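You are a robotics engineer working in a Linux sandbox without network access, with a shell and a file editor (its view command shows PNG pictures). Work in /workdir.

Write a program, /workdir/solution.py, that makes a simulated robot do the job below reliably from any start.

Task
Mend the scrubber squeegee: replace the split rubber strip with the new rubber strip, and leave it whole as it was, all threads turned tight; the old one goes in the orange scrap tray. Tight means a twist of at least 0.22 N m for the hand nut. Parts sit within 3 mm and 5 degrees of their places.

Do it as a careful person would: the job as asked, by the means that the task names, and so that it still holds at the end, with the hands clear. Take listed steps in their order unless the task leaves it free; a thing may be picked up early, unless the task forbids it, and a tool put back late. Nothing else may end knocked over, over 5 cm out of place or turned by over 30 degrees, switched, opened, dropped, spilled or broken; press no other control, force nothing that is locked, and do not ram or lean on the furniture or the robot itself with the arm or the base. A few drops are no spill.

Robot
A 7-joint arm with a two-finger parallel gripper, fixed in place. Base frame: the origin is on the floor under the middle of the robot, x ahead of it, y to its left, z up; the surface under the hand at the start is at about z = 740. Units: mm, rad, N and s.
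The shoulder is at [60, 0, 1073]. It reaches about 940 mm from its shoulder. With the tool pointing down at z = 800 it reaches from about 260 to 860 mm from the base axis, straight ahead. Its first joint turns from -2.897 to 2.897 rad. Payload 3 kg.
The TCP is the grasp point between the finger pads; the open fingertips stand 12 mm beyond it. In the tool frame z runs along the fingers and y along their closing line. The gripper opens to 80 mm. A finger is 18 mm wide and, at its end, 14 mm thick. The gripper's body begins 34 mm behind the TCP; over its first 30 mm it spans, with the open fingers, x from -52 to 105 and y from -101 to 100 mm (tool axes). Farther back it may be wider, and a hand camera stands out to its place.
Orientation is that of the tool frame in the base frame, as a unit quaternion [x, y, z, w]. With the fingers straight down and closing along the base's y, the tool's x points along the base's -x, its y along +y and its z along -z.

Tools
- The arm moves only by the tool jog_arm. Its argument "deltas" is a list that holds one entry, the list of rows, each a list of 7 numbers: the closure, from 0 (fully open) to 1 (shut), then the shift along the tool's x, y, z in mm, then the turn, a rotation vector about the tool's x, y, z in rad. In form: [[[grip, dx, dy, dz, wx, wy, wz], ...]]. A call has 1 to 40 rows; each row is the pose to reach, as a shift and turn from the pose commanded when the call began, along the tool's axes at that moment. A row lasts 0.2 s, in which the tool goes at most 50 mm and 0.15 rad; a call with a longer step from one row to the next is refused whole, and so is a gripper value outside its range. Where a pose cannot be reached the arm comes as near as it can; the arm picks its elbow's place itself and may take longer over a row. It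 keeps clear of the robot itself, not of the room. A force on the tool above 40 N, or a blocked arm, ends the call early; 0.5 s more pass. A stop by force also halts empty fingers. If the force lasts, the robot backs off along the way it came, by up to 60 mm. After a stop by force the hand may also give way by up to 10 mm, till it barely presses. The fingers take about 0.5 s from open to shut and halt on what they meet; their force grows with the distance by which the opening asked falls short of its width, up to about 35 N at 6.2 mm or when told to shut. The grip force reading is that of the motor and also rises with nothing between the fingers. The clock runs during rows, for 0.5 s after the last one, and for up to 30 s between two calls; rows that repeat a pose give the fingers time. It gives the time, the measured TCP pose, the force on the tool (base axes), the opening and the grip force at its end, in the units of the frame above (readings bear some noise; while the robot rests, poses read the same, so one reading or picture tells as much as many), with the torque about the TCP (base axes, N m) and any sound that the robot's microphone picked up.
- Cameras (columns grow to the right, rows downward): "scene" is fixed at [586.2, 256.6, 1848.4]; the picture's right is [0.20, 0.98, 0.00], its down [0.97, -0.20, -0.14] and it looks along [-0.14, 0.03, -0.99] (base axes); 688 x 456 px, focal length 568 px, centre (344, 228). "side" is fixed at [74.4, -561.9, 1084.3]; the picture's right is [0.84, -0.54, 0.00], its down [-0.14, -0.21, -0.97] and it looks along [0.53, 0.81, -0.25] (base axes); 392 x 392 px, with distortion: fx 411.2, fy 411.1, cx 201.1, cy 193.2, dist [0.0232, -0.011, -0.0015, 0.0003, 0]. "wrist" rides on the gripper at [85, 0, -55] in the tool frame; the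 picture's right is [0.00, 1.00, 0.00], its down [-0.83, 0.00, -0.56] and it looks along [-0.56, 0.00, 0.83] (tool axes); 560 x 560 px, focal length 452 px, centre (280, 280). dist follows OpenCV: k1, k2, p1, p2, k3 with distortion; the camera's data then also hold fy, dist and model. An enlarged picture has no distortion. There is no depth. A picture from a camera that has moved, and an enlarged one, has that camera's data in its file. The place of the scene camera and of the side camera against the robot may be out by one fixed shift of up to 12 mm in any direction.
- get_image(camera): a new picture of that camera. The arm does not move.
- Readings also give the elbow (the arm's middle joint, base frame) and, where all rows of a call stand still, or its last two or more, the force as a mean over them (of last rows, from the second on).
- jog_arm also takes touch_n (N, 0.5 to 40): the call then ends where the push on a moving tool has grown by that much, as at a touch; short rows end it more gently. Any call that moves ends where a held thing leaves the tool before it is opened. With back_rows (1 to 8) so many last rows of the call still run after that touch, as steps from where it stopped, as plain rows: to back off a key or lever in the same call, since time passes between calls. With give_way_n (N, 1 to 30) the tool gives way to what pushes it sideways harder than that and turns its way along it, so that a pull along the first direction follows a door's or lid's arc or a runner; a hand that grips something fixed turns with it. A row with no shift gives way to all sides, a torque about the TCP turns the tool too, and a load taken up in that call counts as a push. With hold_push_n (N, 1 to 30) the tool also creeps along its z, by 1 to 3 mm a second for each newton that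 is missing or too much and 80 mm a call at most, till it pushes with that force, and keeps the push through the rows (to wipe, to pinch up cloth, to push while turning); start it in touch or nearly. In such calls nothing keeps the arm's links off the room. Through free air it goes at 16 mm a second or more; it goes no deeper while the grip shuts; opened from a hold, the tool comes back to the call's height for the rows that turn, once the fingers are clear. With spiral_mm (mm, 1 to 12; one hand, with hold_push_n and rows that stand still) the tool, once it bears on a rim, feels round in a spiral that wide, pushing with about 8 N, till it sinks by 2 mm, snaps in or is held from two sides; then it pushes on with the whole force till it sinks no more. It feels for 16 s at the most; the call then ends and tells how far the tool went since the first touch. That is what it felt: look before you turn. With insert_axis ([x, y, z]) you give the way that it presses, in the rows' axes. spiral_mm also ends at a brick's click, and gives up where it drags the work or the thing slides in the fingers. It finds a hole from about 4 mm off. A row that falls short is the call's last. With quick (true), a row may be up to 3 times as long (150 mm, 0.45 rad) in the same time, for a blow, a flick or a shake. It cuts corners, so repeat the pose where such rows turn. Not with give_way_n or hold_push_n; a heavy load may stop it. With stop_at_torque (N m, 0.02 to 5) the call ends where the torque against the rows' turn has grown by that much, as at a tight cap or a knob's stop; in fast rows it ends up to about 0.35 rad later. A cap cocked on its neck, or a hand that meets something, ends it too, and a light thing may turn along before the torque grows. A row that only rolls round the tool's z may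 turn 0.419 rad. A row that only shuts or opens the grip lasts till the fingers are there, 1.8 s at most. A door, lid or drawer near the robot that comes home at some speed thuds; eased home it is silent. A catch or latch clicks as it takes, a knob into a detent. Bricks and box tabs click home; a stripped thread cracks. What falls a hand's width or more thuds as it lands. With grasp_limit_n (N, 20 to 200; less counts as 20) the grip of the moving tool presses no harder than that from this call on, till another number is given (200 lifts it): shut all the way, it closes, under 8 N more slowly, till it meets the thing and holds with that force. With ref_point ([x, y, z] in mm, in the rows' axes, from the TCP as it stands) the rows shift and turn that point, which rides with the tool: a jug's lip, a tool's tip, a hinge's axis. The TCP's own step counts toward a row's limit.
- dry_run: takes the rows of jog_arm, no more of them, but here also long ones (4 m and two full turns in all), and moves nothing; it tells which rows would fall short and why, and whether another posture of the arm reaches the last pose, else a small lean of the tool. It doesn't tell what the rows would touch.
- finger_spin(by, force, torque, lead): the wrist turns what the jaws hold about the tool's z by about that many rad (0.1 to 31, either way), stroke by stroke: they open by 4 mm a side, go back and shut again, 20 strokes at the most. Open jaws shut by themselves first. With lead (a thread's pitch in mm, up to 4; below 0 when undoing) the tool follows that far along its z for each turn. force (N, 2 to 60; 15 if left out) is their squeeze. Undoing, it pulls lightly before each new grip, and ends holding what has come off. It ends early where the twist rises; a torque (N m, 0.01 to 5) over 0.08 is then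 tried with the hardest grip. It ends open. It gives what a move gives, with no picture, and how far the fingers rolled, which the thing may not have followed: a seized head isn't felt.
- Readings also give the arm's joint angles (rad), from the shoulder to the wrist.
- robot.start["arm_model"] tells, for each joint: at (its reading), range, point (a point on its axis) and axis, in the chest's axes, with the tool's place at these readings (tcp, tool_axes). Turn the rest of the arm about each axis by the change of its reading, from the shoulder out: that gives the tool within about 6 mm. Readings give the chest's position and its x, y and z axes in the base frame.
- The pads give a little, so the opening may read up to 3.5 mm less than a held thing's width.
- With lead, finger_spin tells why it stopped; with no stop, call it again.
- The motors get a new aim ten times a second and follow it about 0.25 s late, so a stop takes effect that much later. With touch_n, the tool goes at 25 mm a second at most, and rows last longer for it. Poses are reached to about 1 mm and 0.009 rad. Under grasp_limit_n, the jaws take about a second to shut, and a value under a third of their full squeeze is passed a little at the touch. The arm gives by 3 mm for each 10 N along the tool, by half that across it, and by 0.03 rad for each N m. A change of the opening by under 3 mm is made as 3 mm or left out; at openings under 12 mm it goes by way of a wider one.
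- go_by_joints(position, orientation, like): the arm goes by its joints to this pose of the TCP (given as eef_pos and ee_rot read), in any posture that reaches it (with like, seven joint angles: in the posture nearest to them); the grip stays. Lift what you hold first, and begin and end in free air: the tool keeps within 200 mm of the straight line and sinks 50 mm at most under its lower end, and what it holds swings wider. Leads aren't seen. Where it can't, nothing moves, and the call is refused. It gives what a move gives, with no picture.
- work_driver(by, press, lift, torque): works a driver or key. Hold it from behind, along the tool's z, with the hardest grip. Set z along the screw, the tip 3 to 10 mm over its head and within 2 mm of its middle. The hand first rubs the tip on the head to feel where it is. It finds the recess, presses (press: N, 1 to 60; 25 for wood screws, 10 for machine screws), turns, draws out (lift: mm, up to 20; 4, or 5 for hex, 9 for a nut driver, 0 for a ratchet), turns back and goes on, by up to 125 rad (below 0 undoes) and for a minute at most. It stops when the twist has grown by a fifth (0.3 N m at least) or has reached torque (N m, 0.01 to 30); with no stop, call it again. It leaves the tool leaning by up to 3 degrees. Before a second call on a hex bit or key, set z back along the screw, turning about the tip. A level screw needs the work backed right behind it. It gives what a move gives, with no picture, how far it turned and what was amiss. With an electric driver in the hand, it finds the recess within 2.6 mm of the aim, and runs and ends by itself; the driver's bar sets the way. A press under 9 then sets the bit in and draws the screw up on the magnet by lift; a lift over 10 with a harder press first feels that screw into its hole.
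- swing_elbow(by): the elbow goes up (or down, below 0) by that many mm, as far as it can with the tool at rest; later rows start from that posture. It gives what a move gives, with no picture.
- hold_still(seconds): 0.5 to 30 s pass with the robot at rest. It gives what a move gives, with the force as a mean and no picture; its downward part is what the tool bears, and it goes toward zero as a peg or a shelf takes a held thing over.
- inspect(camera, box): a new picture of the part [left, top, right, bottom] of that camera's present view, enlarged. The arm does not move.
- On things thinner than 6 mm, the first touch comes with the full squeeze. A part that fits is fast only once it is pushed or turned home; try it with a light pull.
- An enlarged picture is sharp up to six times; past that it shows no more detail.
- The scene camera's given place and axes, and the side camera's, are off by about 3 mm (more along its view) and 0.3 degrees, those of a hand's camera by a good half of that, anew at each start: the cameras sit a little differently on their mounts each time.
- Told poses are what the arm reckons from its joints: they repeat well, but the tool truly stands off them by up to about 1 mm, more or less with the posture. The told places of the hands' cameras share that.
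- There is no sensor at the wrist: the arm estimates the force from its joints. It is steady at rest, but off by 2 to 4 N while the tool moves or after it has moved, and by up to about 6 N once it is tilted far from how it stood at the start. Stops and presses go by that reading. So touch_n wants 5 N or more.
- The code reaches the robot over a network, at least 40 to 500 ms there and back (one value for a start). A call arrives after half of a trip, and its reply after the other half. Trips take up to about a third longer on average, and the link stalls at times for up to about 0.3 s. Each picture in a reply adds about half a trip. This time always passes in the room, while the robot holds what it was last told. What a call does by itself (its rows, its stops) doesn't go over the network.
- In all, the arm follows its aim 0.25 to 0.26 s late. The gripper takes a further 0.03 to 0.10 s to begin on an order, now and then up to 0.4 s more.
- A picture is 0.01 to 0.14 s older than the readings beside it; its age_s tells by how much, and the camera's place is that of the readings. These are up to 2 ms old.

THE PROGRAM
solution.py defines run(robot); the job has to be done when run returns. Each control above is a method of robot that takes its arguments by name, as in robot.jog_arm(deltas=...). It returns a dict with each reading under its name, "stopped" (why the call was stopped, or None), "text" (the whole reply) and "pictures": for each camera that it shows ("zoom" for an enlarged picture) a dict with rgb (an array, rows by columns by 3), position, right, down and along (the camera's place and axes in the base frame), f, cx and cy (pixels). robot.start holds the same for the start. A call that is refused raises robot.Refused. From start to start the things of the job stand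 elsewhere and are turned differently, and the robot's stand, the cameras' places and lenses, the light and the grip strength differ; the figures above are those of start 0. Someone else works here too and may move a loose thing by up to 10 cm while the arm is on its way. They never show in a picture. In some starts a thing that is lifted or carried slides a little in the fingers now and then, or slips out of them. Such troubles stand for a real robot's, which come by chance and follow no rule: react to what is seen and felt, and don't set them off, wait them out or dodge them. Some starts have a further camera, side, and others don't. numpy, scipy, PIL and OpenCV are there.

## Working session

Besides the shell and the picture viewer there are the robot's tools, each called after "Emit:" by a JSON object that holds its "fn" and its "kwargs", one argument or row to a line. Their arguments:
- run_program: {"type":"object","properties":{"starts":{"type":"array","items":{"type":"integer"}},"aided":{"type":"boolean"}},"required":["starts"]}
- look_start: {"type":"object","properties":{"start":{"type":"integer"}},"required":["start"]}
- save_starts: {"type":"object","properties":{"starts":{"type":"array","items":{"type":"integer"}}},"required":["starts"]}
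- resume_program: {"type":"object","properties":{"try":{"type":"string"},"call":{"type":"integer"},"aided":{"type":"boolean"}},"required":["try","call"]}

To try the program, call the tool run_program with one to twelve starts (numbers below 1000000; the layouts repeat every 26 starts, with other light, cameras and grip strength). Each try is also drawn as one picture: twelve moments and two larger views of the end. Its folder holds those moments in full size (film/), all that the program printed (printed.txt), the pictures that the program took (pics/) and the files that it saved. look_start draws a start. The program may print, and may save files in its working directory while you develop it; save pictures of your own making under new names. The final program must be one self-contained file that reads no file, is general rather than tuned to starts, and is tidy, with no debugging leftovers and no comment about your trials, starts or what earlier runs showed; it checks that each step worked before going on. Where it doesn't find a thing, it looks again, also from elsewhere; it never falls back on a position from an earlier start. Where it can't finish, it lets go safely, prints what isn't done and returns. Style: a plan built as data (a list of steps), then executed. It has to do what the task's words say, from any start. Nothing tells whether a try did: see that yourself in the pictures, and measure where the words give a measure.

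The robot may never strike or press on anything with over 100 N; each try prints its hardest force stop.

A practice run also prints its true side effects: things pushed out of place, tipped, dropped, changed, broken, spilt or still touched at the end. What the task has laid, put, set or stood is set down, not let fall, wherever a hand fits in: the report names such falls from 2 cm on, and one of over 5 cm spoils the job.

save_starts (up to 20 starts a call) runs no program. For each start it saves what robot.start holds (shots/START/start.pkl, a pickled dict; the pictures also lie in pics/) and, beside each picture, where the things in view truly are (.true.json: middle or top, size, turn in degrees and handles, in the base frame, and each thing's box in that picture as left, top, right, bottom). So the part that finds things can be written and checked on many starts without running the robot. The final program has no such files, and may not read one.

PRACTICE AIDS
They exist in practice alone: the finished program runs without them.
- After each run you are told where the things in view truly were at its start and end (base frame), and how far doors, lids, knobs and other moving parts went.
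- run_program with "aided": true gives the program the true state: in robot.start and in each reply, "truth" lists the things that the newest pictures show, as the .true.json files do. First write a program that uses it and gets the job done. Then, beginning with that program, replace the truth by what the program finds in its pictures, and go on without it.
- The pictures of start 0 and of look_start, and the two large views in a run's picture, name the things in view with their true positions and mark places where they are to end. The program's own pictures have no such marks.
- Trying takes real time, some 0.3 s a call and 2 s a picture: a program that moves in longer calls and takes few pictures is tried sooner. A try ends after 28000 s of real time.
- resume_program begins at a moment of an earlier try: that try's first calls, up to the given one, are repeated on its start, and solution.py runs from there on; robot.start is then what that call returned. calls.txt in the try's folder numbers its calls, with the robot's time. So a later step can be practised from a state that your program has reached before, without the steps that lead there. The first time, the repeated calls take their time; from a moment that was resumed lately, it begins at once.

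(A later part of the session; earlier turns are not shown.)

```bash
cd /workdir; sed -n 451,880p src/f_job.py
```

```text
        if self.arm.feel(at[2] - self.arm.aim_at[2]) > max(4.0, top_z - at[2] + FINGERTIP - 5):
            raise Trouble("the fingers came down on something")

    def take(self, thing, at, turn):
        """Lift the thing in the grip, which has this place and these axes, clear of what it lay on."""
        arm, tool_at = self.arm, self.arm.at
        if thing in NUTS and thing not in self.dropped:
            view = self.look()
            at, tool_at = see_nut(view, at), view.tool_at
        self.hold = Hold(thing, (at - tool_at) @ arm.axes, arm.axes.T @ turn)
        arm.loaded, tried, self.tried = True, self.tried, []
        if arm.feel(30, touch=10):
            arm.feel(tool_at[2] - arm.aim_at[2])
            self.hold, self.tried = None, tried
            raise Trouble(f"the {thing.name} does not come free")
        self.note(thing)
        with suppress(Unseen):
            self.see_held()

    def pick_flat(self, flat):
        width, opening = breadth(flat), opening_for(flat)
        if flat in self.mounted:
            self.find_studs(45, middle(flat))
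            at, turn = self.seat(flat).at, frame(self.squeegee.yaw)
        else:
            at, turn = self.find_free(flat)
        grips = flat_grips(flat, at, turn, flat.thick - 7 * (len(self.tried) % 3) if flat in self.dropped else 0.0)
        place, tool, cost = self.clearest(flat, grips, opening if flat in self.loose else 0.0)
        log("  grip cost", cost)  # DEV
        self.lower_onto((at + ((place - at) @ turn[:, 0]) * turn[:, 0])[2], place, tool, opening)
        try:
            self.arm.shut(width - 6, width + 3)
        except Trouble:
            if flat in self.loose and abs(self.arm.met - flat.thick) < 2.5:
                self.lay_over(flat)
            raise
        self.take(flat, at, turn)

    def square_up(self):
        """Regrip a nut that is held by single lobes, so that each finger has two."""
        if self.arm.width > 32.3:
            self.arm.swing(np.pi / 8)
            self.arm.shut(24, 38)

    def grip_nut(self, nut, heading):
        """Find a nut that stands upright and grip it; tell its top."""
        top = self.find_nut(nut, heading)
        at, turn = on_stud(top), upright(heading)
        if nut in self.loose:
            at, turn, _ = self.clearest(nut, nut_grips(top, heading), NUT_OPENING + 2)
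        self.lower_onto(top[2], at, turn, NUT_OPENING + 2)
        self.arm.shut(28, 36)
        self.square_up()
        return top

    def tip_over(self, pose):
        """Tip a nut on the table a quarter turn ahead: grip it with the hand leaning one way, set it down leaning the other."""
        arm, at = self.arm, spot(pose, -3, 0, TABLE_Z + 16)
        before, after = (upright(pose.yaw) @ rotation([0, pitch, 0]) for pitch in TIPPING_PITCHES)
        self.lower_onto(pose.at[2], at, before, NUT_OPENING + 2)
        arm.shut(28, 36)
        arm.go(at + 22 * Z)
        arm.go(at + 22 * Z, after)
        arm.feel(-25, touch=6)
        log("  tipped", arm.at, arm.width)  # DEV
        self.let_go()

    def retrieve(self, nut):
        """Bring a nut that fell to stand upright, on a free spot unless it does so on the table or on its stud."""
        for _ in range(4):
            heading = roll_middle(self.place_of(nut)) - np.pi / 2
            centre, axis, on_side = self.find_fallen(nut, heading)
            top, slant, tips = centre + 7 * Z, gap(axis, 0), int(on_side)
            self.note(nut, Pose(top, heading), dropped=True)
            if slant < 2:
                try:
                    top = self.find_nut(nut, heading)
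                except Flipped:
                    top, tips = self.loose[nut].at, 2
            if nut not in self.dropped:
                return
            at, turn, _ = self.clearest(nut, nut_grips(top, bearing(axis), slant), NUT_OPENING + 2)
            self.lower_onto(top[2], at, turn, NUT_OPENING + 2)
            self.arm.shut(24, 38)
            if not on_side:
                self.square_up()
            self.take(nut, top, frame(heading_of(self.arm.axes)))
            if not tips:
                return self.park()
            free = self.table.tipping_spot(self.obstacles(nut), Pose(at, heading_of(turn)))
            log("  tipping spot", free.at, np.degrees(free.yaw), (free.at - self.squeegee.at) @ frame(self.squeegee.yaw), Table.last)  # DEV
            self.set_down(Pose(level(free.at, TABLE_Z + nut.thick), free.yaw))
            self.dropped.add(nut)
            for _ in range(tips):
                self.tip_over(self.loose[nut])
            self.survey()
        raise Trouble(f"the {nut.name} does not come to stand upright")

    def let_go(self, room=14.0):
        self.hold = None
        self.arm.open(self.arm.width + room)
        self.arm.go(self.arm.aim_at + 30 * Z, pace=10.0)

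    def set_down(self, pose, room=14.0):
        """Lower the held thing till it, or the fingertips beside it, rest at a pose, and let go."""
        thing, (at, turn) = self.hold.thing, self.tool_for(pose)
        lowest = pose.at[2] - thing.thick + FINGERTIP
        self.travel(level(at, max(at[2], lowest) + 40), turn)
        with suppress(Unseen):
            self.see_held()
        at, turn = self.tool_for(pose)
        self.arm.go(level(at, max(at[2], lowest) + 30), turn)
        short = self.arm.feel(-38, touch=6) - 8
        log("  set down short", short)  # DEV
        if short > 12 or short < -7 and pose.at[2] - thing.thick < REST_Z - 5:
            raise Trouble(f"the {thing.name} did not come to rest where it should")
        self.note(thing, pose)
        self.homes[thing] = pose
        if at[2] < lowest:
            self.arm.go(self.arm.aim_at + 2 * Z)
        self.let_go(room)

    def park(self):
        """Set the held thing down on a free spot of the table; a nut leaves room for the bar and before the squeegee."""
        thing, hand, taken = self.hold.thing, Pose(self.arm.at, heading_of(self.arm.axes)), ()
        if thing in NUTS:
            hand = Pose(hand.at, self.squeegee.yaw - np.pi / 2)
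        if thing in NUTS and OLD in self.mounted:
            bar = self.table.free_spot(BAR, LEAD, Pose(spot(self.squeegee, LEAD), self.squeegee.yaw), self.studs)
            self.homes[BAR] = Pose(spot(bar, -LEAD, 0, TABLE_Z + BAR.thick), bar.yaw)
            taken = [*discs_at(load_discs(BAR, LEAD), bar.at, bar.yaw), *(spot(self.squeegee, u, -70) for u in range(-150, 151, 50))]
        free = self.table.free_spot(thing, self.lead, hand, self.posts, taken)
        log("  park", free.at, np.degrees(free.yaw), (free.at - self.squeegee.at) @ frame(self.squeegee.yaw), Table.last)  # DEV
        across = 0.0 if thing in NUTS else -middle(thing)
        self.set_down(Pose(spot(free, -self.lead, across, TABLE_Z + thing.thick), free.yaw))

    def put_back(self):
        """Set the held thing down at its own place, if that is still free and in reach, or else on a free spot."""
        thing = self.hold.thing
        if thing in self.homes:
            home = self.homes[thing]
            at, turn = self.tool_for(home)
            others = [pose.at for other, pose in self.loose.items() if other in NUTS]
            middles = discs_at(body_discs(thing), home.at, home.yaw)
            free = all(gap(middles, other).min() > 38 for other in others)
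            free &= all((gap(discs_at(HAND, at, heading_of(turn)), post) > HAND[:, 2]).all() for post in self.posts)
            if free and in_reach(at, turn[:, 2]) and in_reach(spot(home, LEAD)):
                return self.set_down(home)
        return self.park()

    def carry_to_tray(self):
        """Carry the held strip over the tray; if the tray does not show beside it, draw back for the scene camera."""
        tray = self.loose[TRAY]
        self.travel(*self.tool_for(Pose(spot(tray, 115 - self.lead, -middle(OLD), TRAY_RIM_Z + 35), tray.yaw)))
        view = self.look()
        near = Pose(view.tool_at + view.tool_axes @ self.hold.offset + (self.lead + 10) * view.tool_axes[:, 0], tray.yaw)
        seen, score = locate(view, model_of(TRAY, TRAY_RIM_Z), tray, 60, 0.02, view.shadow([corners(near, (80, OLD.front, OLD.back), 2)]))
        log("  tray", seen.at - tray.at, np.degrees(seen.yaw - tray.yaw), score)  # DEV
        if score > 0.6 and gap(seen.at, tray.at) < 12:
            self.loose[TRAY] = seen
        else:
            self.travel(*self.tool_for(Pose(level(self.squeegee.at, CRUISE_Z), self.squeegee.yaw)))
            self.find_again(TRAY, self.scene())

    def free_hand(self):
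        """After trouble: set down what is still held, or note where it fell; open the fingers and rise."""
        arm = self.arm
        with suppress(Trouble):
            if self.hold and arm.loaded:
                arm.go(level(arm.aim_at, max(arm.aim_at[2], CRUISE_Z)), pace=10.0)
                self.put_back()
        with suppress(Trouble):
            if self.hold and arm.loaded:
                arm.feel(TABLE_Z + 5 - arm.aim_at[2], touch=6)
        if self.hold:
            thing, offset, turn = self.hold
            at = level(arm.at + arm.axes @ offset, TABLE_Z + thing.thick)
            self.note(thing, Pose(at, bearing((arm.axes @ turn)[:, 0])), dropped=True)
            self.hold = None
        if arm.closure == 1:
            self.let_go()

    def line_up(self, goal, holes):
        """Bring the held thing's holes, which lie this far along it, to their places in a goal pose."""
        arm = self.arm
        at, turn = self.tool_for(goal)
        self.travel(at + 20 * Z, turn)
        for allowed in (0.0, 0.6, 0.7, 0.9, 1.1, 1.1, 1.2, 1.3):
            at, turn = self.see_held()
            if not handy(LEAD, self.lean):
                raise Trouble(f"the {self.hold.thing.name} has tipped in the fingers")
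            misses = np.array([at + u * turn[:, 0] - spot(goal, u) for u in holes])
            miss, off_level = gap(misses, 0).max(), np.abs(misses[:, 2]).max()
            log("  miss", miss, misses, np.degrees(wrap(bearing(turn[:, 0]) - goal.yaw)))  # DEV
            if miss > 2.5 or off_level > 2:
                arm.go(*self.tool_for(goal))
            elif miss > allowed:
                yaw = wrap(goal.yaw - bearing(turn[:, 0])) if len(holes) > 1 else 0.0
                swivel = frame(FINE_TURN * round(yaw / FINE_TURN))
                shift = (goal.at - arm.at - swivel @ (at - arm.at)) * FLAT @ arm.axes
                arm.go(arm.aim_at + arm.aim_axes @ (FINE_SHIFT * np.round(shift / FINE_SHIFT)), swivel @ arm.aim_axes)
            else:
                return at
        raise Trouble(f"the {self.hold.thing.name} does not line up with the studs")

    def spin(self, way, half_turns):
        """Turn a nut by half turns, way +1 to tighten and -1 to undo; it stays in the grip."""
        for count in range(half_turns):
            if count:
                self.arm.swing(-way * np.pi)
            self.arm.screw(way * np.pi)

    def centre_on(self, top):
        self.arm.go(on_stud(top), upright(heading_of(self.arm.aim_axes)))

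    def spin_and_see(self, way, half_turns):
        """Spin a nut, then centre the open fingers on it for more; tell its top."""
        self.spin(way, half_turns)
        top = self.nut_top(-way * np.pi)
        self.centre_on(top)
        return top

    def undo(self, top):
        """Unscrew the nut in the grip till it is off its thread; tell its top."""
        for _ in range(3):
            half_turns = int(2 * (NUT_FREE_Z - top[2]) / THREAD_PITCH) - 1
            if half_turns > 1:
                top = self.spin_and_see(-1, half_turns)
        if top[2] < NUT_FREE_Z - 1.5 * THREAD_PITCH:
            raise Trouble("the nut does not come undone")
        self.arm.swing(0.0)
        self.centre_on(level(top, NUT_FREE_Z - 2 * THREAD_PITCH))
        self.spin(-1, 4)
        return level(top, NUT_FREE_Z)

    def set_on_stud(self, nut):
        """Set the held nut on the tip of its stud and centre the open fingers on it; tell its top."""
        arm, stud = self.arm, spot(self.squeegee, nut.u, 0, STUD_Z)
        heading = roll_middle(stud) + np.pi / 2
        stud = self.find_stud(nut.u, self.look_from(stud, heading, 45, 38))
        hovering = self.line_up(Pose(stud + (nut.thick + 4) * Z, heading), (0.0,))
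        arm.press(hovering[2] - NUT_FREE_Z + 1)
        top, _ = self.see_held()
        log("  nut short", top - level(stud, NUT_FREE_Z))  # DEV
        if top[2] > NUT_FREE_Z + 1.7:
            arm.feel_round()
            top, _ = self.see_held()
            log("  nut short spiral", top - level(stud, NUT_FREE_Z))  # DEV
        if top[2] > NUT_FREE_Z + 2.5 or gap(top, stud) > 5:
            raise Trouble("the nut does not go onto its stud")
        self.note(nut, mounted=True)
        self.hold = None
        arm.open(NUT_OPENING)
        self.centre_on(level(stud, NUT_FREE_Z))
        return level(stud, NUT_FREE_Z)

    def tighten(self):
        """Turn a nut on in small steps till it twists back hard."""
        arm, twists, turned, step = self.arm, [], 0.0, 0.1
        arm.shut(28, 36)
        settled = arm.width
        for _ in range(130):
            arm.screw(step)
            turned, settled = turned + step, min(settled, arm.width)
            twists.append(arm.twist)
            idle = np.median(twists[:-4]) if len(twists) > 12 else 0.0
            twist = np.mean(twists[-4:]) - idle
            log(f"{arm.twist:.2f}/{arm.width - settled:.1f}", end=" ")  # DEV
            if len(twists) >= 3 and (twist >= TIGHT_TWIST or twist >= 0.2 and arm.width > settled + 0.8):
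                log("\n  tight", idle, twist)  # DEV
                return
            if turned > np.pi + (1.0 if twist > 0.08 else 0.0):
                arm.swing(-np.pi)
                arm.shut(28, 36)
                turned, settled = turned - np.pi, arm.width
        raise Trouble("the nut does not come tight")

    # ------------------------------------------------------------ actions of the plan

    def gauge_cameras(self):
        """Correct both cameras' told places by looks at the nuts from several sides."""
        sightings, tops, coarse = [], [], [self.place_of(nut) for nut in NUTS]
        for k, nut in enumerate(NUTS):
            top = coarse[k]
            for n, (turn, back, above) in enumerate(((1.5, 55, 90), (1.5, 0, 25), (0, 45, 42), (-1.5, 45, 42), (-1.5, 0, 25))):
                view = self.look_from(top, roll_middle(top) + turn * (1 - 2 * k), back, above)
                top = see_nut(view, top if n else self.find_near(nut, Pose(top, 0.0), view).at)
                sightings.append((view.picture, view.project(top), k))
            tops.append(top)
        self.mount, tops = fit_mount(sightings, tops)
        log("  mount", self.mount * [1, 1, 1, 1000, 1000, 1000], tops, gap(*tops), tops - coarse)  # DEV
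        if abs(gap(*tops) - 2 * STUD_U) > 1.5 or gap(tops, coarse).max() > 25:
            raise Trouble("the squeegee has moved")
        self.scene_shift = (tops - coarse).mean(0) * FLAT

    def take_off_nut(self, nut):
        if nut in self.dropped:
            self.retrieve(nut)
        if nut in self.mounted:
            top = self.undo(self.grip_nut(nut, roll_middle(self.place_of(nut)) - np.pi / 2))
            self.take(nut, top, frame(heading_of(self.arm.axes)))
            self.park()

    def take_off_bar(self):
        if BAR in self.dropped:
            self.find_free(BAR)
        if BAR in self.mounted:
            self.pick_flat(BAR)
            self.park()
        elif BAR in self.dropped:
            self.pick_flat(BAR)
            self.put_back()

    def scrap_old_strip(self):
        inside = OLD in self.loose and lies_in(self.loose[TRAY], self.loose[OLD])
        if not inside or OLD in self.dropped:
            if inside:
                self.note(OLD, self.loose[OLD]._replace(at=level(self.loose[OLD].at, TRAY_FLOOR_Z + OLD.thick)))
            self.pick_flat(OLD)
            self.carry_to_tray()
            tray = self.loose[TRAY]
            self.set_down(Pose(spot(tray, 0, -middle(OLD), TRAY_FLOOR_Z + OLD.thick), tray.yaw), room=4.0)
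        view = self.look_from(spot(self.loose[OLD], 110), self.loose[OLD].yaw, 0, 150)
        self.loose[OLD] = strip = self.find_near(OLD, self.loose[OLD], view)
        self.loose[TRAY] = self.find_near(TRAY, self.loose[TRAY], view, view.shadow([corners(strip, extent(OLD), 2)]))
        if not lies_in(self.loose[TRAY], strip):
            self.dropped.add(OLD)
            raise Trouble("the split strip does not lie in the tray")
        self.note(OLD)

    def lay_on(self, flat):
        if flat in self.dropped:
            self.find_free(flat)
        if flat in self.mounted:
            return
        self.pick_flat(flat)
        if not handy(self.lead, self.lean):
            self.put_back()
            self.survey()
            self.pick_flat(flat)
        self.find_studs(30, flat.front - flat.back - 7)
        seated = self.seat(flat)
        hovering = self.line_up(Pose(level(seated.at, STUD_Z + flat.thick + 5), seated.yaw), (-STUD_U, STUD_U))
        short = self.arm.press(10)
        view = self.look()
        expected = view.tool_axes @ self.hold.axes
        _, tilted = see_edges(view, flat, view.tool_at + view.tool_axes @ self.hold.offset, expected)
        log("  threading", short, np.degrees(tilted[2, 0] - expected[2, 0]))  # DEV
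        if short > 2 or abs(tilted[2, 0] - expected[2, 0]) > 0.015:
            raise Trouble(f"the {flat.name} does not go over the studs")
        short = self.arm.press(hovering[2] - 10 + short - seated.at[2] + 5) - 5
        log("  laid short", short)  # DEV
        self.note(flat, seated, dropped=True)
        self.let_go()
        self.arm.go(level(self.arm.aim_at, CRUISE_Z))
        at, turn = see_edges(self.look(), flat, seated.at, frame(seated.yaw))
        log("  laid", at - seated.at, np.degrees([wrap(bearing(turn[:, 0]) - seated.yaw), turn[2, 0]]))  # DEV
        if not self.is_seated(flat, at, turn):
            raise Trouble(f"the {flat.name} is not in its seat")
        self.note(flat, mounted=True)

    def screw_on_nut(self, nut):
        if nut in self.dropped:
            self.retrieve(nut)
        top = self.grip_nut(nut, self.loose[nut].yaw if nut in self.loose else roll_middle(self.place_of(nut)) + np.pi / 2)
        if nut in self.loose:
            self.take(nut, top, frame(heading_of(self.arm.axes)))
            top = self.set_on_stud(nut)
        for _ in range(3):
            half_turns = int(2 * (top[2] - NUT_SEAT_Z) / THREAD_PITCH - 1.5)
            if half_turns > 0:
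                top = self.spin_and_see(+1, half_turns)
        if top[2] > NUT_SEAT_Z + 1.5 * THREAD_PITCH:
            raise Trouble("the nut does not take the thread")
        self.tighten()
        self.let_go()
        if self.find_nut(nut, heading_of(self.arm.axes))[2] > NUT_SEAT_Z + 1.5 * THREAD_PITCH:
            raise Trouble("the nut is not down on the bar")

    def stand_clear(self):
        """The survey before this action has taken the hand away; all that is left is to check."""
        if set(self.mounted) != {NEW, BAR, *NUTS}:
            raise Trouble("the squeegee is not whole")


PLAN = [
    Step("gauge the cameras", Job.gauge_cameras, ()),
    Step("take off the first hand nut", Job.take_off_nut, (NUTS[0],)),
    Step("take off the second hand nut", Job.take_off_nut, (NUTS[1],)),
    Step("take off the clamp bar", Job.take_off_bar, ()),
    Step("put the split strip in the scrap tray", Job.scrap_old_strip, ()),
    Step("lay the new strip on the studs", Job.lay_on, (NEW,)),
    Step("lay the clamp bar on the studs", Job.lay_on, (BAR,)),
    Step("screw the first hand nut on tight", Job.screw_on_nut, (NUTS[0],)),
    Step("screw the second hand nut on tight", Job.screw_on_nut, (NUTS[1],)),
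    Step("stand clear", Job.stand_clear, ()),
]
ATTEMPTS = 10


def carry_out(job, step):
    for _ in range(ATTEMPTS):
        try:
            job.free_hand()
            job.survey()
            step.action(job, *step.args)
            return True
        except (Trouble, job.robot.Refused) as trouble:
            print(f"{step.name}: {trouble}")
            log_trouble()  # DEV
    return False


def run(robot):
    job = Job(robot)
    for number, step in enumerate(PLAN):
        log("STEP", step.name)  # DEV
        if not carry_out(job, step):
            with suppress(Trouble, robot.Refused):
                job.free_hand()
                job.rise()
            print("Not done:", "; ".join(left.name for left in PLAN[number:]))
            return
    print("The squeegee is mended.")
```

```bash
cd /workdir; cat src/d_map.py
```

```text
# ---------------------------------------------------------------- room on the table

WRIST_REACH, NEAREST_REACH, TOOL_LENGTH, ROLL_MIDDLE, BASE_RADIUS = 708.0, 305.0, 207.0, 1.25 * np.pi, 110.0
SQUEEGEE_BOX = (HALF_LENGTH, -30.0, 58.0)
SQUEEGEE_PARTS = ((HALF_LENGTH, -30.0, 15.0), (78.0, 15.0, 58.0))
REST_PARTS = ((0.0, (125.0, -17.0, 2.0)), (-125.0, (10.0, -43.0, 28.0)), (125.0, (10.0, -43.0, 28.0)))
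HAND = np.array([[0, -60, 52], [0, -30, 52], [0, 0, 52], [0, 30, 52], [0, 60, 52], [40, 0, 45], [70, 0, 42]], float)
LEANING_HAND = np.array([[100, 0, 35], [50, 0, 35], *([u, v, 45] for u in (10, -45) for v in (-62, 0, 62)), [-100, 0, 60], [-160, 0, 60]], float)
DRAGS = np.array([(0, 0), *((0, v) for v in (-55, -35, -20, 20, 35, 55)), *((u, 0) for u in (-100, -60, 60, 100))], float)


def disc(size):
    return cv2.getStructuringElement(cv2.MORPH_ELLIPSE, (size, size))


def discs_at(discs, at, yaw):
    """Middles of discs given as (u, v, radius), for many places and yaws at once."""
    u, v = axes(yaw)
    return at[..., None, :] + discs[:, :1] * u[..., None, :] + discs[:, 1:2] * v[..., None, :]


def body_discs(thing, lead=0.0):
    """Discs that cover a thing, from a point this far ahead of its middle."""
    if thing in NUTS:
        return np.array([[0.0, 0.0, 20.0]])
    return np.array([[u - lead, 0, breadth(thing) / 2 + 3] for u in np.linspace(10 - HALF_LENGTH, HALF_LENGTH - 10, 13)])


def finger_discs(opening, radius):
    return np.array([[0, side * (opening / 2 + 7), radius] for side in (-1, 1)])


def load_discs(thing, lead):
    """Discs that cover a thing, gripped this far ahead of its middle, and the open fingers beside it."""
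    return np.vstack([body_discs(thing, lead), finger_discs(breadth(thing) + 20, 13)])


def wrist_distance(at, pointing=-Z):
    """How far the wrist is from the shoulder with the tool at a place and pointing some way."""
    flange = at - TOOL_LENGTH * pointing - SHOULDER
    along = (flange * pointing).sum(-1)
    return np.hypot(along, np.sqrt((flange ** 2).sum(-1) - along ** 2) - 88)


def in_reach(at, pointing=-Z):
    return wrist_distance(at, pointing) <= WRIST_REACH and gap(at - TOOL_LENGTH * pointing, SHOULDER) >= NEAREST_REACH


def within_reach(pivot, at, turn):
    """A pose of the tool, drawn in where it is too far off, and leant outward about a point where it is too near."""
    outward, tangent = axes(bearing(at - SHOULDER))
    while wrist_distance(at) > WRIST_REACH:
        at = at - 5 * outward
    for lean in (rotation(angle * tangent) for angle in np.arange(0, 0.55, 0.03)):
        if in_reach(pivot + lean @ (at - pivot), lean @ turn[:, 2]):
            break
    return pivot + lean @ (at - pivot), lean @ turn


def roll_middle(at):
    """The tool's heading at which its last joint is in the middle of its range."""
    return bearing(at - SHOULDER) + ROLL_MIDDLE


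def unwrap(heading, at):
    return roll_middle(at) + wrap(heading - roll_middle(at))


def shortfall(have, want):
    return np.maximum(want - have, 0) ** 2


def reach_cost(at):
    """Grows towards both ends of the hand's reach."""
    inside = gap(at, SHOULDER) - NEAREST_REACH
    return 0.5 * shortfall(WRIST_REACH - wrist_distance(at), 45) + 5 * shortfall(inside, 25) + 0.03 * shortfall(inside, 90)


class Table:
    """Clear top, edges and tall things of the table, from a scene view. Beyond its ends there may be walls."""
    CELL, HALF = 4.0, 220

    def __init__(self, view, squeegee, low_things):
        self.pose = Pose(level(squeegee.at, TABLE_Z), squeegee.yaw)
        logs = np.log(cv2.GaussianBlur(view.rgb, (0, 0), 1.3) + 4)
        slope = np.hypot(*(cv2.Scharr(logs, -1, *order, scale=1 / 32) for order in ((1, 0), (0, 1)))).max(-1)
        plain = view.from_above((slope < 0.026).astype(np.float32), self.pose, self.HALF, self.CELL) > 0.9
        chroma = cv2.blur(np.diff(view.from_above(logs, self.pose, self.HALF, self.CELL)), (3, 3))
        beside = self.cover([(squeegee, SQUEEGEE_BOX)], 45) & plain
        plain &= np.linalg.norm(chroma - np.median(chroma[beside], axis=0), axis=-1) < 0.08
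        _, regions = cv2.connectedComponents(cv2.morphologyEx(plain.astype(np.uint8), cv2.MORPH_OPEN, disc(7)), connectivity=4)
        clear = np.isin(regions, np.flatnonzero(np.bincount(regions[beside])[1:] > 20) + 1)
        low = self.cover([(squeegee, SQUEEGEE_BOX), *low_things], 35)
        top = np.zeros(clear.shape, np.uint8)
        cv2.fillConvexPoly(top, cv2.convexHull(cv2.findNonZero((clear | self.cover(low_things, 0)).astype(np.uint8))), 1)
        tall = cv2.morphologyEx((~clear & ~low).astype(np.uint8), cv2.MORPH_OPEN, disc(9))
        tall[:self.HALF] = 0
        tall[np.maximum.accumulate((top | self.cover(low_things, 70))[::-1])[::-1] == 0] = 1
        cv2.circle(tall, self.cells(SHOULDER).tolist(), int(BASE_RADIUS / self.CELL), 1, -1)
        self.clear, self.top, self.headroom = (self.distances(mask) for mask in (clear, top, tall == 0))
        self.berth = self.distances(~self.cover([(squeegee, SQUEEGEE_BOX)], 0))

    def cells(self, points):
        local = np.stack([(points - self.pose.at) @ axis for axis in axes(self.pose.yaw)], -1)
        return np.clip(np.rint(local / self.CELL) + self.HALF, 0, 2 * self.HALF).astype(np.int32)

    def cover(self, boxes, margin):
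        mask = np.zeros((2 * self.HALF + 1,) * 2, np.uint8)
        for pose, box in boxes:
            cv2.fillConvexPoly(mask, self.cells(corners(pose, box, margin)), 1)
        return mask > 0

    def distances(self, mask):
        """The distance to a mask's border: above 0 inside it, below 0 outside."""
        inside, outside = (cv2.distanceTransform(m.astype(np.uint8), cv2.DIST_L2, 5) for m in (mask > 0, mask == 0))
        return self.CELL * (inside - outside)

    def obstacles(self, boxes, squeegee, tray):
        """Distances from some low things, and from the squeegee and the tray's walls, where the fingers flare."""
        walls = self.cover([(tray, extent(TRAY))], 6) & ~self.cover([(tray, extent(TRAY))], -10)
        return self.distances(~(self.cover(boxes, -2) | self.cover([(squeegee, box) for box in SQUEEGEE_PARTS], 6) | walls))

    def clearances(self, field, discs, at, yaw):
        cells = self.cells(discs_at(discs, at, yaw))
        return field[cells[..., 1], cells[..., 0]] - discs[:, 2]

    def room(self, field, discs, at, yaw):
        return self.clearances(field, discs, at, yaw).min(-1)

    def drag_cost(self, field, flat, pose, shift):
        """Grows where a shift pushes a flat part into things or towards the table's edge."""
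        way = spot(pose, 0, middle(flat)) + np.outer(np.linspace(0, 1, 5), shift)
        discs, yaws = body_discs(flat), np.full(len(way), pose.yaw)
        rooms = self.clearances(field, discs, way, yaws)
        return (0.3 * np.linalg.norm(shift) + shortfall(rooms, np.minimum(rooms[0], -5) - 4).sum()
                + shortfall(self.room(self.top, discs, way, yaws)[-1], 0))

    def hand_cost(self, at, yaw, posts=()):
        """Grows where the hand, pointing down, nears tall things, posts or the ends of the arm's reach."""
        cost = shortfall(self.room(self.headroom, HAND, at, yaw), 15)
        middles = discs_at(HAND, at, yaw)
        for post in posts:
            cost = cost + 12 * shortfall((gap(middles, post) - HAND[:, 2]).min(-1), 12)
        cost = cost + 3 * shortfall(WRIST_REACH - wrist_distance(at), 5) + shortfall(gap(at, SHOULDER), NEAREST_REACH)
        return cost + 3000 * shortfall(np.pi - np.abs(wrap(yaw - roll_middle(at))), 1.0)

    def best_spot(self, source, cost_of):
        """The place and heading for the hand over the clear top that cost least, with the way there from a source."""
        grid = 12.0 * np.mgrid[-45:46, -30:26].reshape(2, -1).T
        places = level(self.pose.at + grid @ np.array(axes(self.pose.yaw)), TABLE_Z + 15)
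        places = places[self.room(self.clear, np.zeros((1, 3)), places, np.zeros(len(places))) > 20]
        best = (np.inf, None)
        for turn in np.radians(np.arange(-180, 180, 10)):
            cost = cost_of(places, np.full(len(places), source.yaw + turn)) + gap(places, source.at) + 60 * abs(turn)
            if len(cost) and cost.min() < best[0]:
                best = (cost.min(), Pose(places[cost.argmin()], source.yaw + turn))
        Table.last = best[0]  # DEV
        if best[0] > 6000:
            raise Trouble("there is no free spot on the table")
        return best[1]

    def free_spot(self, thing, lead, source, posts, taken=()):
        """The best pose of the hand for setting a thing down: clear of the squeegee and of the table's edge, handy to pick up."""
        discs, (berth, verge, regrip) = load_discs(thing, lead), (55, 75, 0.0) if thing in NUTS else (100, 50, LEAD - lead)

        def cost_of(places, yaws):
            room = self.room(self.clear, discs, places, yaws)
            for point in taken:
                room = np.minimum(room, (gap(discs_at(discs, places, yaws), point) - discs[:, 2] - 25).min(-1))
            headroom = np.minimum(self.room(self.headroom, discs, places, yaws),
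                                  self.room(self.headroom, discs, (places + source.at) / 2, (yaws + source.yaw) / 2))
            hand = np.maximum(*(self.hand_cost(at, yaws, posts) + reach_cost(at) for at in (places, places + regrip * axes(yaws)[0])))
            return (np.where(room < 0, np.inf, 4 * shortfall(room, 12)) + shortfall(headroom, 20) + hand
                    + 0.2 * shortfall(self.room(self.top, discs, places, yaws), verge)
                    + 0.06 * shortfall(self.room(self.berth, discs[:-2], places, yaws), berth))

        return self.best_spot(source, cost_of)

    def tipping_spot(self, field, source):
        """The best pose of the hand for tipping a nut over, with room for it to lean both ways."""
        def cost_of(places, yaws):
            rooms = [self.room(distances, LEANING_HAND, places, yaws) for distances in (field, self.headroom)]
            return (2 * shortfall(rooms[0], 12) + shortfall(rooms[1], 25) + self.hand_cost(places, yaws)
                    + 2 * shortfall(self.room(self.clear, body_discs(NUTS[0]), places, yaws), 30)
                    + shortfall(140 - np.abs(gap(places, SHOULDER) - 490), 0))

        return self.best_spot(source, cost_of)

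    def half_way(self, discs, start, end):
        """A pose between two of the hand that keeps a carried thing over the table and off tall things."""
        first, last = unwrap(start.yaw, start.at), unwrap(end.yaw, end.at)
        grid = np.mgrid[-6:7, -6:7, 0:5].reshape(3, -1).T
        vias = (start.at + end.at) / 2 + 25.0 * grid * FLAT
        yaws = first + (last - first) * grid[:, 2] / 4
        cost = gap(vias, start.at) + gap(vias, end.at) + 0.1 * gap(vias, (start.at + end.at) / 2) + 10 * np.abs(grid[:, 2] - 2)
        for at, yaw in ((start.at, first), (end.at, last)):
            for share in np.linspace(0.125, 1, 8):
                places, headings = at + share * (vias - at), yaw + share * (yaws - yaw)
                cost += 0.1 * (self.hand_cost(places, headings) + shortfall(self.room(self.headroom, discs, places, headings), 35))
                cost += 0.01 * shortfall(self.room(self.top, discs, places, headings), 10)
        return Pose(vias[cost.argmin()], yaws[cost.argmin()])
```

```bash
cd /workdir; cat src/b_see.py src/c_fit.py
```

```text
# ---------------------------------------------------------------- pictures

CAMERA_AT = np.array([85.0, 0.0, -55.0])
CAMERA_AXES = np.array([[0.0, -125.0, -85.0], [1.0, 0.0, 0.0], [0.0, -85.0, 125.0]]) / [1, *[np.hypot(85, 125)] * 2]
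FINGER_ROW = 0.72


class View:
    """A picture and its camera, corrected by a shift and a turn in the camera's own axes."""

    def __init__(self, picture, correction=np.zeros(6), on_hand=False):
        told = Rotation.from_matrix(np.column_stack([picture[k] for k in ("right", "down", "along")])).as_matrix()
        self.picture, self.on_hand = picture, on_hand
        self.rgb = picture["rgb"].astype(np.float32)
        self.at = np.array(picture["position"]) + told @ correction[:3]
        self.axes = told @ rotation(correction[3:])
        self.f, self.centre = picture["f"], np.array([picture["cx"], picture["cy"]]) - 0.5
        self.tool_axes = told @ CAMERA_AXES.T
        self.tool_at = np.array(picture["position"]) - self.tool_axes @ CAMERA_AT

    def project(self, points):
        q = (points - self.at) @ self.axes
        return self.centre + self.f * q[..., :2] / q[..., 2:]

    def rays(self, pixels):
        return np.insert((pixels - self.centre) / self.f, 2, 1.0, axis=-1) @ self.axes.T

    def on_plane(self, pixels, z):
        rays = self.rays(pixels)
        return self.at + rays * (z - self.at[2]) / rays[..., 2:]

    def from_above(self, layer, pose, half, cell):
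        """A layer of the picture laid on the level plane through a pose; columns run along u, rows along v."""
        u, v = axes(pose.yaw)
        basis = np.column_stack([cell * u, cell * v, pose.at - half * cell * (u + v) - self.at])
        lens = np.array([[self.f, 0, self.centre[0]], [0, self.f, self.centre[1]], [0, 0, 1]])
        return cv2.warpPerspective(layer, lens @ self.axes.T @ basis, (2 * half + 1,) * 2,
                                   flags=cv2.INTER_LINEAR | cv2.WARP_INVERSE_MAP)

    def colours(self):
        """The class of each pixel: the palette's nearest in log(red / green) and log(green / blue), the table being grey."""
        r, g, b = np.moveaxis(np.log(cv2.GaussianBlur(self.rgb, (0, 0), 0.8) + 4), -1, 0)
        chroma, light = np.stack([r - g, g - b], -1), (r + g + b) / 3
        off_centre = np.linalg.norm(np.moveaxis(np.indices(light.shape)[::-1], 0, -1) - self.centre, axis=-1) / self.f
        grey = (chroma[..., 0] < 0.32) & (chroma[..., 1] < 0.36) & (self.on_hand | (off_centre < 0.25))
        chroma -= np.median(chroma[grey], axis=0)
        nearest = np.linalg.norm(chroma[..., None, :] - np.array(list(PALETTE), np.float32), axis=-1).argmin(-1)
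        classes = np.array(list(PALETTE.values()))[nearest]
        classes[(classes == GREY) & (light < np.percentile(light[grey], 70) - 0.65)] = DARK
        return classes

    def open_pixels(self):
        """1 where the fingers cannot be in the way."""
        mask = np.ones(self.rgb.shape[:2], np.float32)
        if self.on_hand:
            mask[int(FINGER_ROW * len(mask)):] = 0
        return mask

    def shadow(self, outlines):
        """1 where the picture shows what lies inside any of these outlines."""
        mask = np.zeros(self.rgb.shape[:2], np.float32)
        for points in outlines:
            ahead = points + np.maximum(5 - (points - self.at) @ self.axes[:, 2:], 0) * self.axes[:, 2]
            cv2.fillConvexPoly(mask, cv2.convexHull(np.rint(self.project(ahead)).astype(np.int32)), 1)
        return mask


def outline(colours, z, u, v0, v1, rim=10.0, blur=0.0):
    """Patches for a rectangle of some colours with other colours all round it, beyond a blur along its sides."""
    return [Patch(colours, 1, z, -u, u, v0, v1),
            Patch(colours, -1, z, -u, u, v0 - blur - rim, v0 - blur), Patch(colours, -1, z, -u, u, v1 + blur, v1 + blur + rim),
            Patch(colours, -1, z, -u - 2 * rim, -u, v0, v1), Patch(colours, -1, z, u, u + 2 * rim, v0, v1)]


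def model_of(thing, top):
    """A loose thing with its top at some height. The bar's flanks and shadows round it are as dark as its top."""
    u, front, back = extent(thing)
    if thing is BAR:
        return outline(thing.colours, top, u, front, back, rim=6.0, blur=5.0)
    return outline(thing.colours, top - 6 if thing in NUTS else top, u, front, back, min((back - front) / 2, 20))


def squeegee_model(layers):
    """The squeegee with these flat parts on its studs, from the bottom up."""
    hose = [Patch((DARK,), 1, 758, -12, 12, 22, 56)]
    if not layers:
        lip, before, _, *ends = outline((DARK,), 748, 158, -32, -18)
        return hose + [lip, before, *ends, Patch((DARK,), -1, BEAM_Z, -155, 155, -12, 2)]
    strip, top = layers[0], layers[0].seat + layers[0].thick
    if len(layers) == 1:
        return hose + model_of(strip, top)
    return (hose + outline(strip.colours, top, HALF_LENGTH, strip.front, BAR.front)
            + [Patch((DARK, YELLOW), 1, top + BAR.thick, -HALF_LENGTH, HALF_LENGTH, BAR.front, BAR.back)])


def locate(view, model, near, reach, swing, hidden=None, avoid=()):
    """Where a model of coloured patches fits a view best, and how well (1 at best).

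    The search goes up to reach from the place of near and up to swing from its yaw.
    """
    classes, seen = view.colours(), view.open_pixels() * (1 if hidden is None else 1 - hidden)
    votes = {p.colours: np.where(np.isin(classes, p.colours), seen, -seen) for p in model}
    size = max(max(np.abs(p[3:])) for p in model)

    def sums(layers, pose, n, cell):
        pad = int(size / cell) + 2
        tables = {key: cv2.integral(view.from_above(layers[key[0]], Pose(level(pose.at, key[1]), pose.yaw), n + pad, cell))
                  for key in {(p.colours, p.z) for p in model}}
        for p in model:
            u0, u1, v0, v1 = (slice(k, k + 2 * n + 1) for k in np.floor(np.array(p[3:]) / cell + pad + 1).astype(int))
            table = tables[p.colours, p.z]
            yield p.sign, cell ** 2 * (table[v1, u1] - table[v0, u1] - table[v1, u0] + table[v0, u0])

    def search(near, reach, swing, cell, step):
        n, turns, found = int(reach / cell), int(swing / step), []
        grid = cell * np.arange(-n, n + 1)
        for yaw in near.yaw + step * np.arange(-turns, turns + 1):
            score = sum(sign * total for sign, total in sums(votes, Pose(near.at, yaw), n, cell))
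            u, v = axes(yaw)
            for point in avoid:
                score[np.hypot(grid - (point - near.at) @ u, grid[:, None] - (point - near.at) @ v) < 25] = -np.inf
            row, column = np.unravel_index(score.argmax(), score.shape)
            found.append((score.max(), Pose(near.at + grid[column] * u + grid[row] * v, yaw)))
        return max(found, key=lambda entry: entry[0])

    _, pose = search(near, reach, swing, 4.0, 0.05)
    score, pose = search(pose, 10, min(swing, 0.05), 1.0, 0.006)
    visible = sum(total.item() for _, total in sums(dict.fromkeys(votes, seen), pose, 0, 1.0))
    area = sum((p.u1 - p.u0) * (p.v1 - p.v0) for p in model)
    return pose, score / max(visible, min(0.9 * area, 5000 if view.on_hand else np.inf))


# ---------------------------------------------------------------- close measurements

def sample(image, pixels):
    grid = pixels.reshape(-1, pixels.shape[-2], 2).astype(np.float32)
    values = cv2.remap(image, grid[..., 0], grid[..., 1], cv2.INTER_LINEAR)
    return values.reshape(pixels.shape[:-1] + image.shape[2:])


def arc(centre, radius, count=40, towards=0.0, span=2 * np.pi):
    """Points and tangents of a level arc."""
    outward, tangents = axes(towards + span * ((np.arange(count) + 0.5) / count - 0.5))
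    return centre + radius * outward, tangents


def match(view, curves, reach, ways=np.eye(3)[:2], calm=None):
    """The shift, along two ways, that lays curves on the edges of a view and calm points off them; None if none does."""
    points, tangents = (np.vstack(part) for part in zip(*curves))
    along = view.project(points + 0.01 * tangents) - view.project(points)
    along /= np.linalg.norm(along, axis=1, keepdims=True)
    scale = view.f / np.linalg.norm(points.mean(0) - view.at)

    def search(start, step, n, calm=None):
        soft = cv2.GaussianBlur(np.sqrt(view.rgb), (0, 0), max(0.8, 0.7 * step * scale))
        slopes = [cv2.Scharr(soft, -1, *order, scale=1 / 32) for order in ((1, 0), (0, 1))]
        shifts = start + step * np.mgrid[-n:n + 1, -n:n + 1].reshape(2, -1).T @ ways
        gx, gy = (sample(slope, view.project(points + shifts[:, None])) for slope in slopes)
        across = np.linalg.norm(gx * along[:, 1:] - gy * along[:, :1], axis=-1)
        lengthwise = np.linalg.norm(gx * along[:, :1] + gy * along[:, 1:], axis=-1)
        edges, unrest = np.sqrt(np.maximum(across - lengthwise, 0)).mean(1), 0.0
        if calm is not None:
            unrest = sample(np.linalg.norm(np.dstack(slopes), axis=-1) ** 0.5, view.project(calm + shifts[:, None])).mean(1)
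        best = np.argmax(edges - 1.2 * unrest)
        return shifts[best], edges[best], np.median(edges)

    shift, strength, usual = search(np.zeros(3), 0.3, int(reach / 0.3), calm)
    match.last = (strength, strength / max(usual, 1e-6))  # DEV
    return search(shift, 0.04, 10)[0] if strength > max(0.3, usual * (3.5 if calm is None else 2.0)) else None


def see_nut(view, guess, reach=6.0, ways=np.eye(3)[:2]):
    """The middle of a nut's top, from the rings of its insert."""
    shift = match(view, [arc(guess, 4.75), arc(guess, 3.3)], reach, ways)
    if shift is None:
        raise Unseen("the nut is not where it should be")
    return guess + shift


def shows_boss(view, top):
    """Whether the rim of the round boss on a nut's underside shows round the middle of its top."""
    soft = cv2.GaussianBlur(np.log(view.rgb + 4), (0, 0), 0.8)
    rings = sample(soft, view.project(np.array([arc(top, radius, 60)[0] for radius in (9.5, 10.5, 11.5, 12.5)])))
    plain, _, rim = np.median(np.linalg.norm(np.diff(rings, axis=0), axis=-1), axis=1)
    shows_boss.last = (plain, rim)  # DEV
    return rim > 0.1 + 2 * plain


def blob_near(view, mask, near, reach, least, most):
    """Hull and place of the blob of a mask that is nearest to a point, among those of some area in square mm."""
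    contours, _ = cv2.findContours(cv2.morphologyEx(mask.astype(np.uint8), cv2.MORPH_OPEN, disc(7)), cv2.RETR_EXTERNAL, cv2.CHAIN_APPROX_SIMPLE)
    cell, best = (np.linalg.norm(near - view.at) / view.f) ** 2, (None, None)
    for contour in contours:
        if least < cv2.contourArea(contour) * cell < most:
            hull = cv2.fillConvexPoly(np.zeros(mask.shape, np.uint8), cv2.convexHull(contour), 1)
            place = view.on_plane(np.argwhere(hull).mean(0)[::-1], near[2])
            if gap(place, near) < reach:
                reach, best = gap(place, near), (hull, place)
    return best


def see_knob(view, near):
    """Points on the rays to the middle of a nut that may lie anyhow and to the mouth of its hole, and its outline's spread."""
    knob, centre = blob_near(view, (view.colours() == YELLOW) * view.open_pixels(), near, 70, 400, 3500)
    if knob is None:
        raise Unseen("the nut is not where it fell")
    red = view.rgb[..., 0]
    hole, mouth = blob_near(view, knob & (red < 0.6 * np.median(red[knob > 0])), centre, 12, 8, 90)
    return centre, centre if hole is None else mouth, np.cov(view.on_plane(np.argwhere(knob)[:, ::-1], near[2])[:, :2].T)


def see_stud(view, guess, foot_z, reach=12.0):
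    """The middle of a stud's top, from its outline between its tip and its foot, which has no edges just outside."""
    away, length = bearing(guess - view.at), guess[2] - foot_z
    depths = np.arange(1.5, length, 0.8)[:, None]

    def contour(radius, face):
        flanks = [(guess + side * axes(away)[1] - depths * Z, np.tile(Z, (len(depths), 1))) for side in (-radius, radius)]
        return flanks + [face, arc(guess - Z, radius, 30, away, np.pi), arc(guess - length * Z, radius, 20, away + np.pi, np.pi)]

    calm = np.vstack([points for points, _ in contour(4.1, arc(guess, 1.0, 30))])
    shift = match(view, contour(3.0, arc(guess, 2.0, 20)), reach, calm=calm)
    if shift is None:
        raise Unseen("the stud is not where it should be")
    return guess + shift


def cross_rays(sightings):
    """The point nearest to the rays of some (view, point) pairs."""
    rays = [(view.at, (point - view.at) / np.linalg.norm(point - view.at)) for view, point in sightings]
    normals = [np.eye(3) - np.outer(ray, ray) for _, ray in rays]
    return np.linalg.solve(sum(normals), sum(n @ start for n, (start, _) in zip(normals, rays)))


def long_edges(view, flat, origin, turn, slack):
    """Side and pixel of the first clear edge on each way outward from a flat part's middle line."""
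    stations = np.arange(-150.0, 151.0, 2.0)
    stations = stations[np.abs(np.abs(stations) - STUD_U) > 8, None, None, None] + np.linspace(-1, 1, 9)[:, None, None]
    soft, free = cv2.GaussianBlur(np.sqrt(view.rgb), (0, 0), 0.8), view.open_pixels()

    def profiles(across):
        pixels = view.project(origin + stations * turn[:, 0] + np.outer(across, turn[:, 1]))
        pixels = pixels[(sample(free, pixels) > 0.99).all((1, 2))]
        if not len(pixels):
            raise Unseen(f"the {flat.name} is out of sight")
        return pixels.mean(1), np.linalg.norm(gaussian_filter1d(sample(soft, pixels).mean(1), 1.5, axis=1, order=1), axis=-1)

    found, grain = [], np.median(profiles(np.arange(-4.0, 4.0, 0.1))[1])
    for side, edge in ((-1, flat.front + flat.worn), (1, flat.back)):
        for line, slope in zip(*profiles(edge + side * np.arange(-slack, slack, 0.1))):
            inner, least = slope[1:-1], max(0.01, 4 * grain, 0.35 * slope.max())
            peaks = np.flatnonzero((inner >= slope[:-2]) & (inner > slope[2:]) & (inner > least))
            if len(peaks):
                found.append((side, *line[peaks[0] + 1]))
    return np.array(found).reshape(-1, 3)


def see_edges(view, flat, origin, turn, slack=5.0):
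    """Place and axes of a flat part from its two long edges, which leave open where it is lengthwise."""
    yaw, pitch = bearing(turn[:, 0]), -np.arcsin(turn[2, 0])
    for room in (slack, 3.0, 2.0):
        edges = long_edges(view, flat, origin, frame(yaw, pitch), room)
        sides, rays = edges[:, 0], view.rays(edges[:, 1:])
        wanted = np.where(sides < 0, flat.front + flat.worn, flat.back)

        def moved(x):
            return origin + x[0] * axes(yaw)[1] + x[1] * Z, yaw + x[2] / 100, pitch + x[3] / 100

        def misfit(x):
            at, *angles = moved(x)
            eye, sight = (view.at - at) @ frame(*angles), rays @ frame(*angles)
            depth = np.where((eye[1] - wanted) * sides > 0, -flat.thick, 0)
            return np.r_[eye[1] + sight[:, 1] * (depth - eye[2]) / sight[:, 2] - wanted, 0.01 * x]

        x = least_squares(misfit, np.zeros(4), loss="soft_l1", f_scale=0.2).x
        x = least_squares(misfit, x, loss="cauchy", f_scale=0.1).x
        close = np.abs(misfit(x)[:-4]) < 0.35
        origin, yaw, pitch = moved(x)
    see_edges.last = [(close[sides == side].sum(), (sides == side).sum()) for side in (-1, 1)]  # DEV
    if min(close[sides == side].sum() for side in (-1, 1)) < 10:
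        raise Unseen(f"the edges of the {flat.name} are not where they should be")
    return origin, frame(yaw, pitch)


def see_hole(view, flat, origin, turn):
    """Place and axes of a flat part, set right lengthwise by the hole at its leading end."""
    hole = origin + STUD_U * turn[:, 0]
    lower_rim = arc(hole - flat.thick * Z, HOLE_RADIUS, 12, bearing(hole - view.at), 2.0)
    shift = match(view, [arc(hole, HOLE_RADIUS), lower_rim], 12.0, turn.T[:2])
    if shift is None or abs(shift @ turn[:, 1]) > 1.2:
        raise Unseen(f"the hole of the {flat.name} is not where it should be")
    return origin + (shift @ turn[:, 0]) * turn[:, 0], turn


def see_flipped(view, flat, origin, turn):
    """Place and axes of a strip that lies upside down: it shows no wear, and its holes lie on the other side."""
    origin, turn = see_edges(view, flat._replace(worn=0.0), origin, turn, 7.0)
    across = 2 * middle(flat) * turn[:, 1]
    origin, _ = see_hole(view, flat, origin + across, turn)
    return (origin, turn @ frame(np.pi)) if flat is NEW else (origin - across, turn)


def fit_mount(sightings, nuts):
    """The hand camera's correction and the nuts' places, from (picture, pixel, nut) sightings."""
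    units = np.array([2.0, 2.0, 2.0, 0.003, 0.003, 0.003])

    def misfit(x):
        tops = x[6:].reshape(-1, 3)
        misses = [(View(picture, x[:6] * units).on_plane(pixel, tops[k, 2]) - tops[k])[:2] for picture, pixel, k in sightings]
        return np.r_[np.ravel(misses) / 0.15, x[:6], tops[:, 2] - NUT_SEAT_Z]

    fit = least_squares(misfit, np.r_[np.zeros(6), np.ravel(nuts)])
    if np.abs(fit.fun[:2 * len(sightings)]).max() * 0.15 > 0.7:
        raise Unseen("the looks at the nuts do not agree")
    return fit.x[:6] * units, fit.x[6:].reshape(-1, 3)
```

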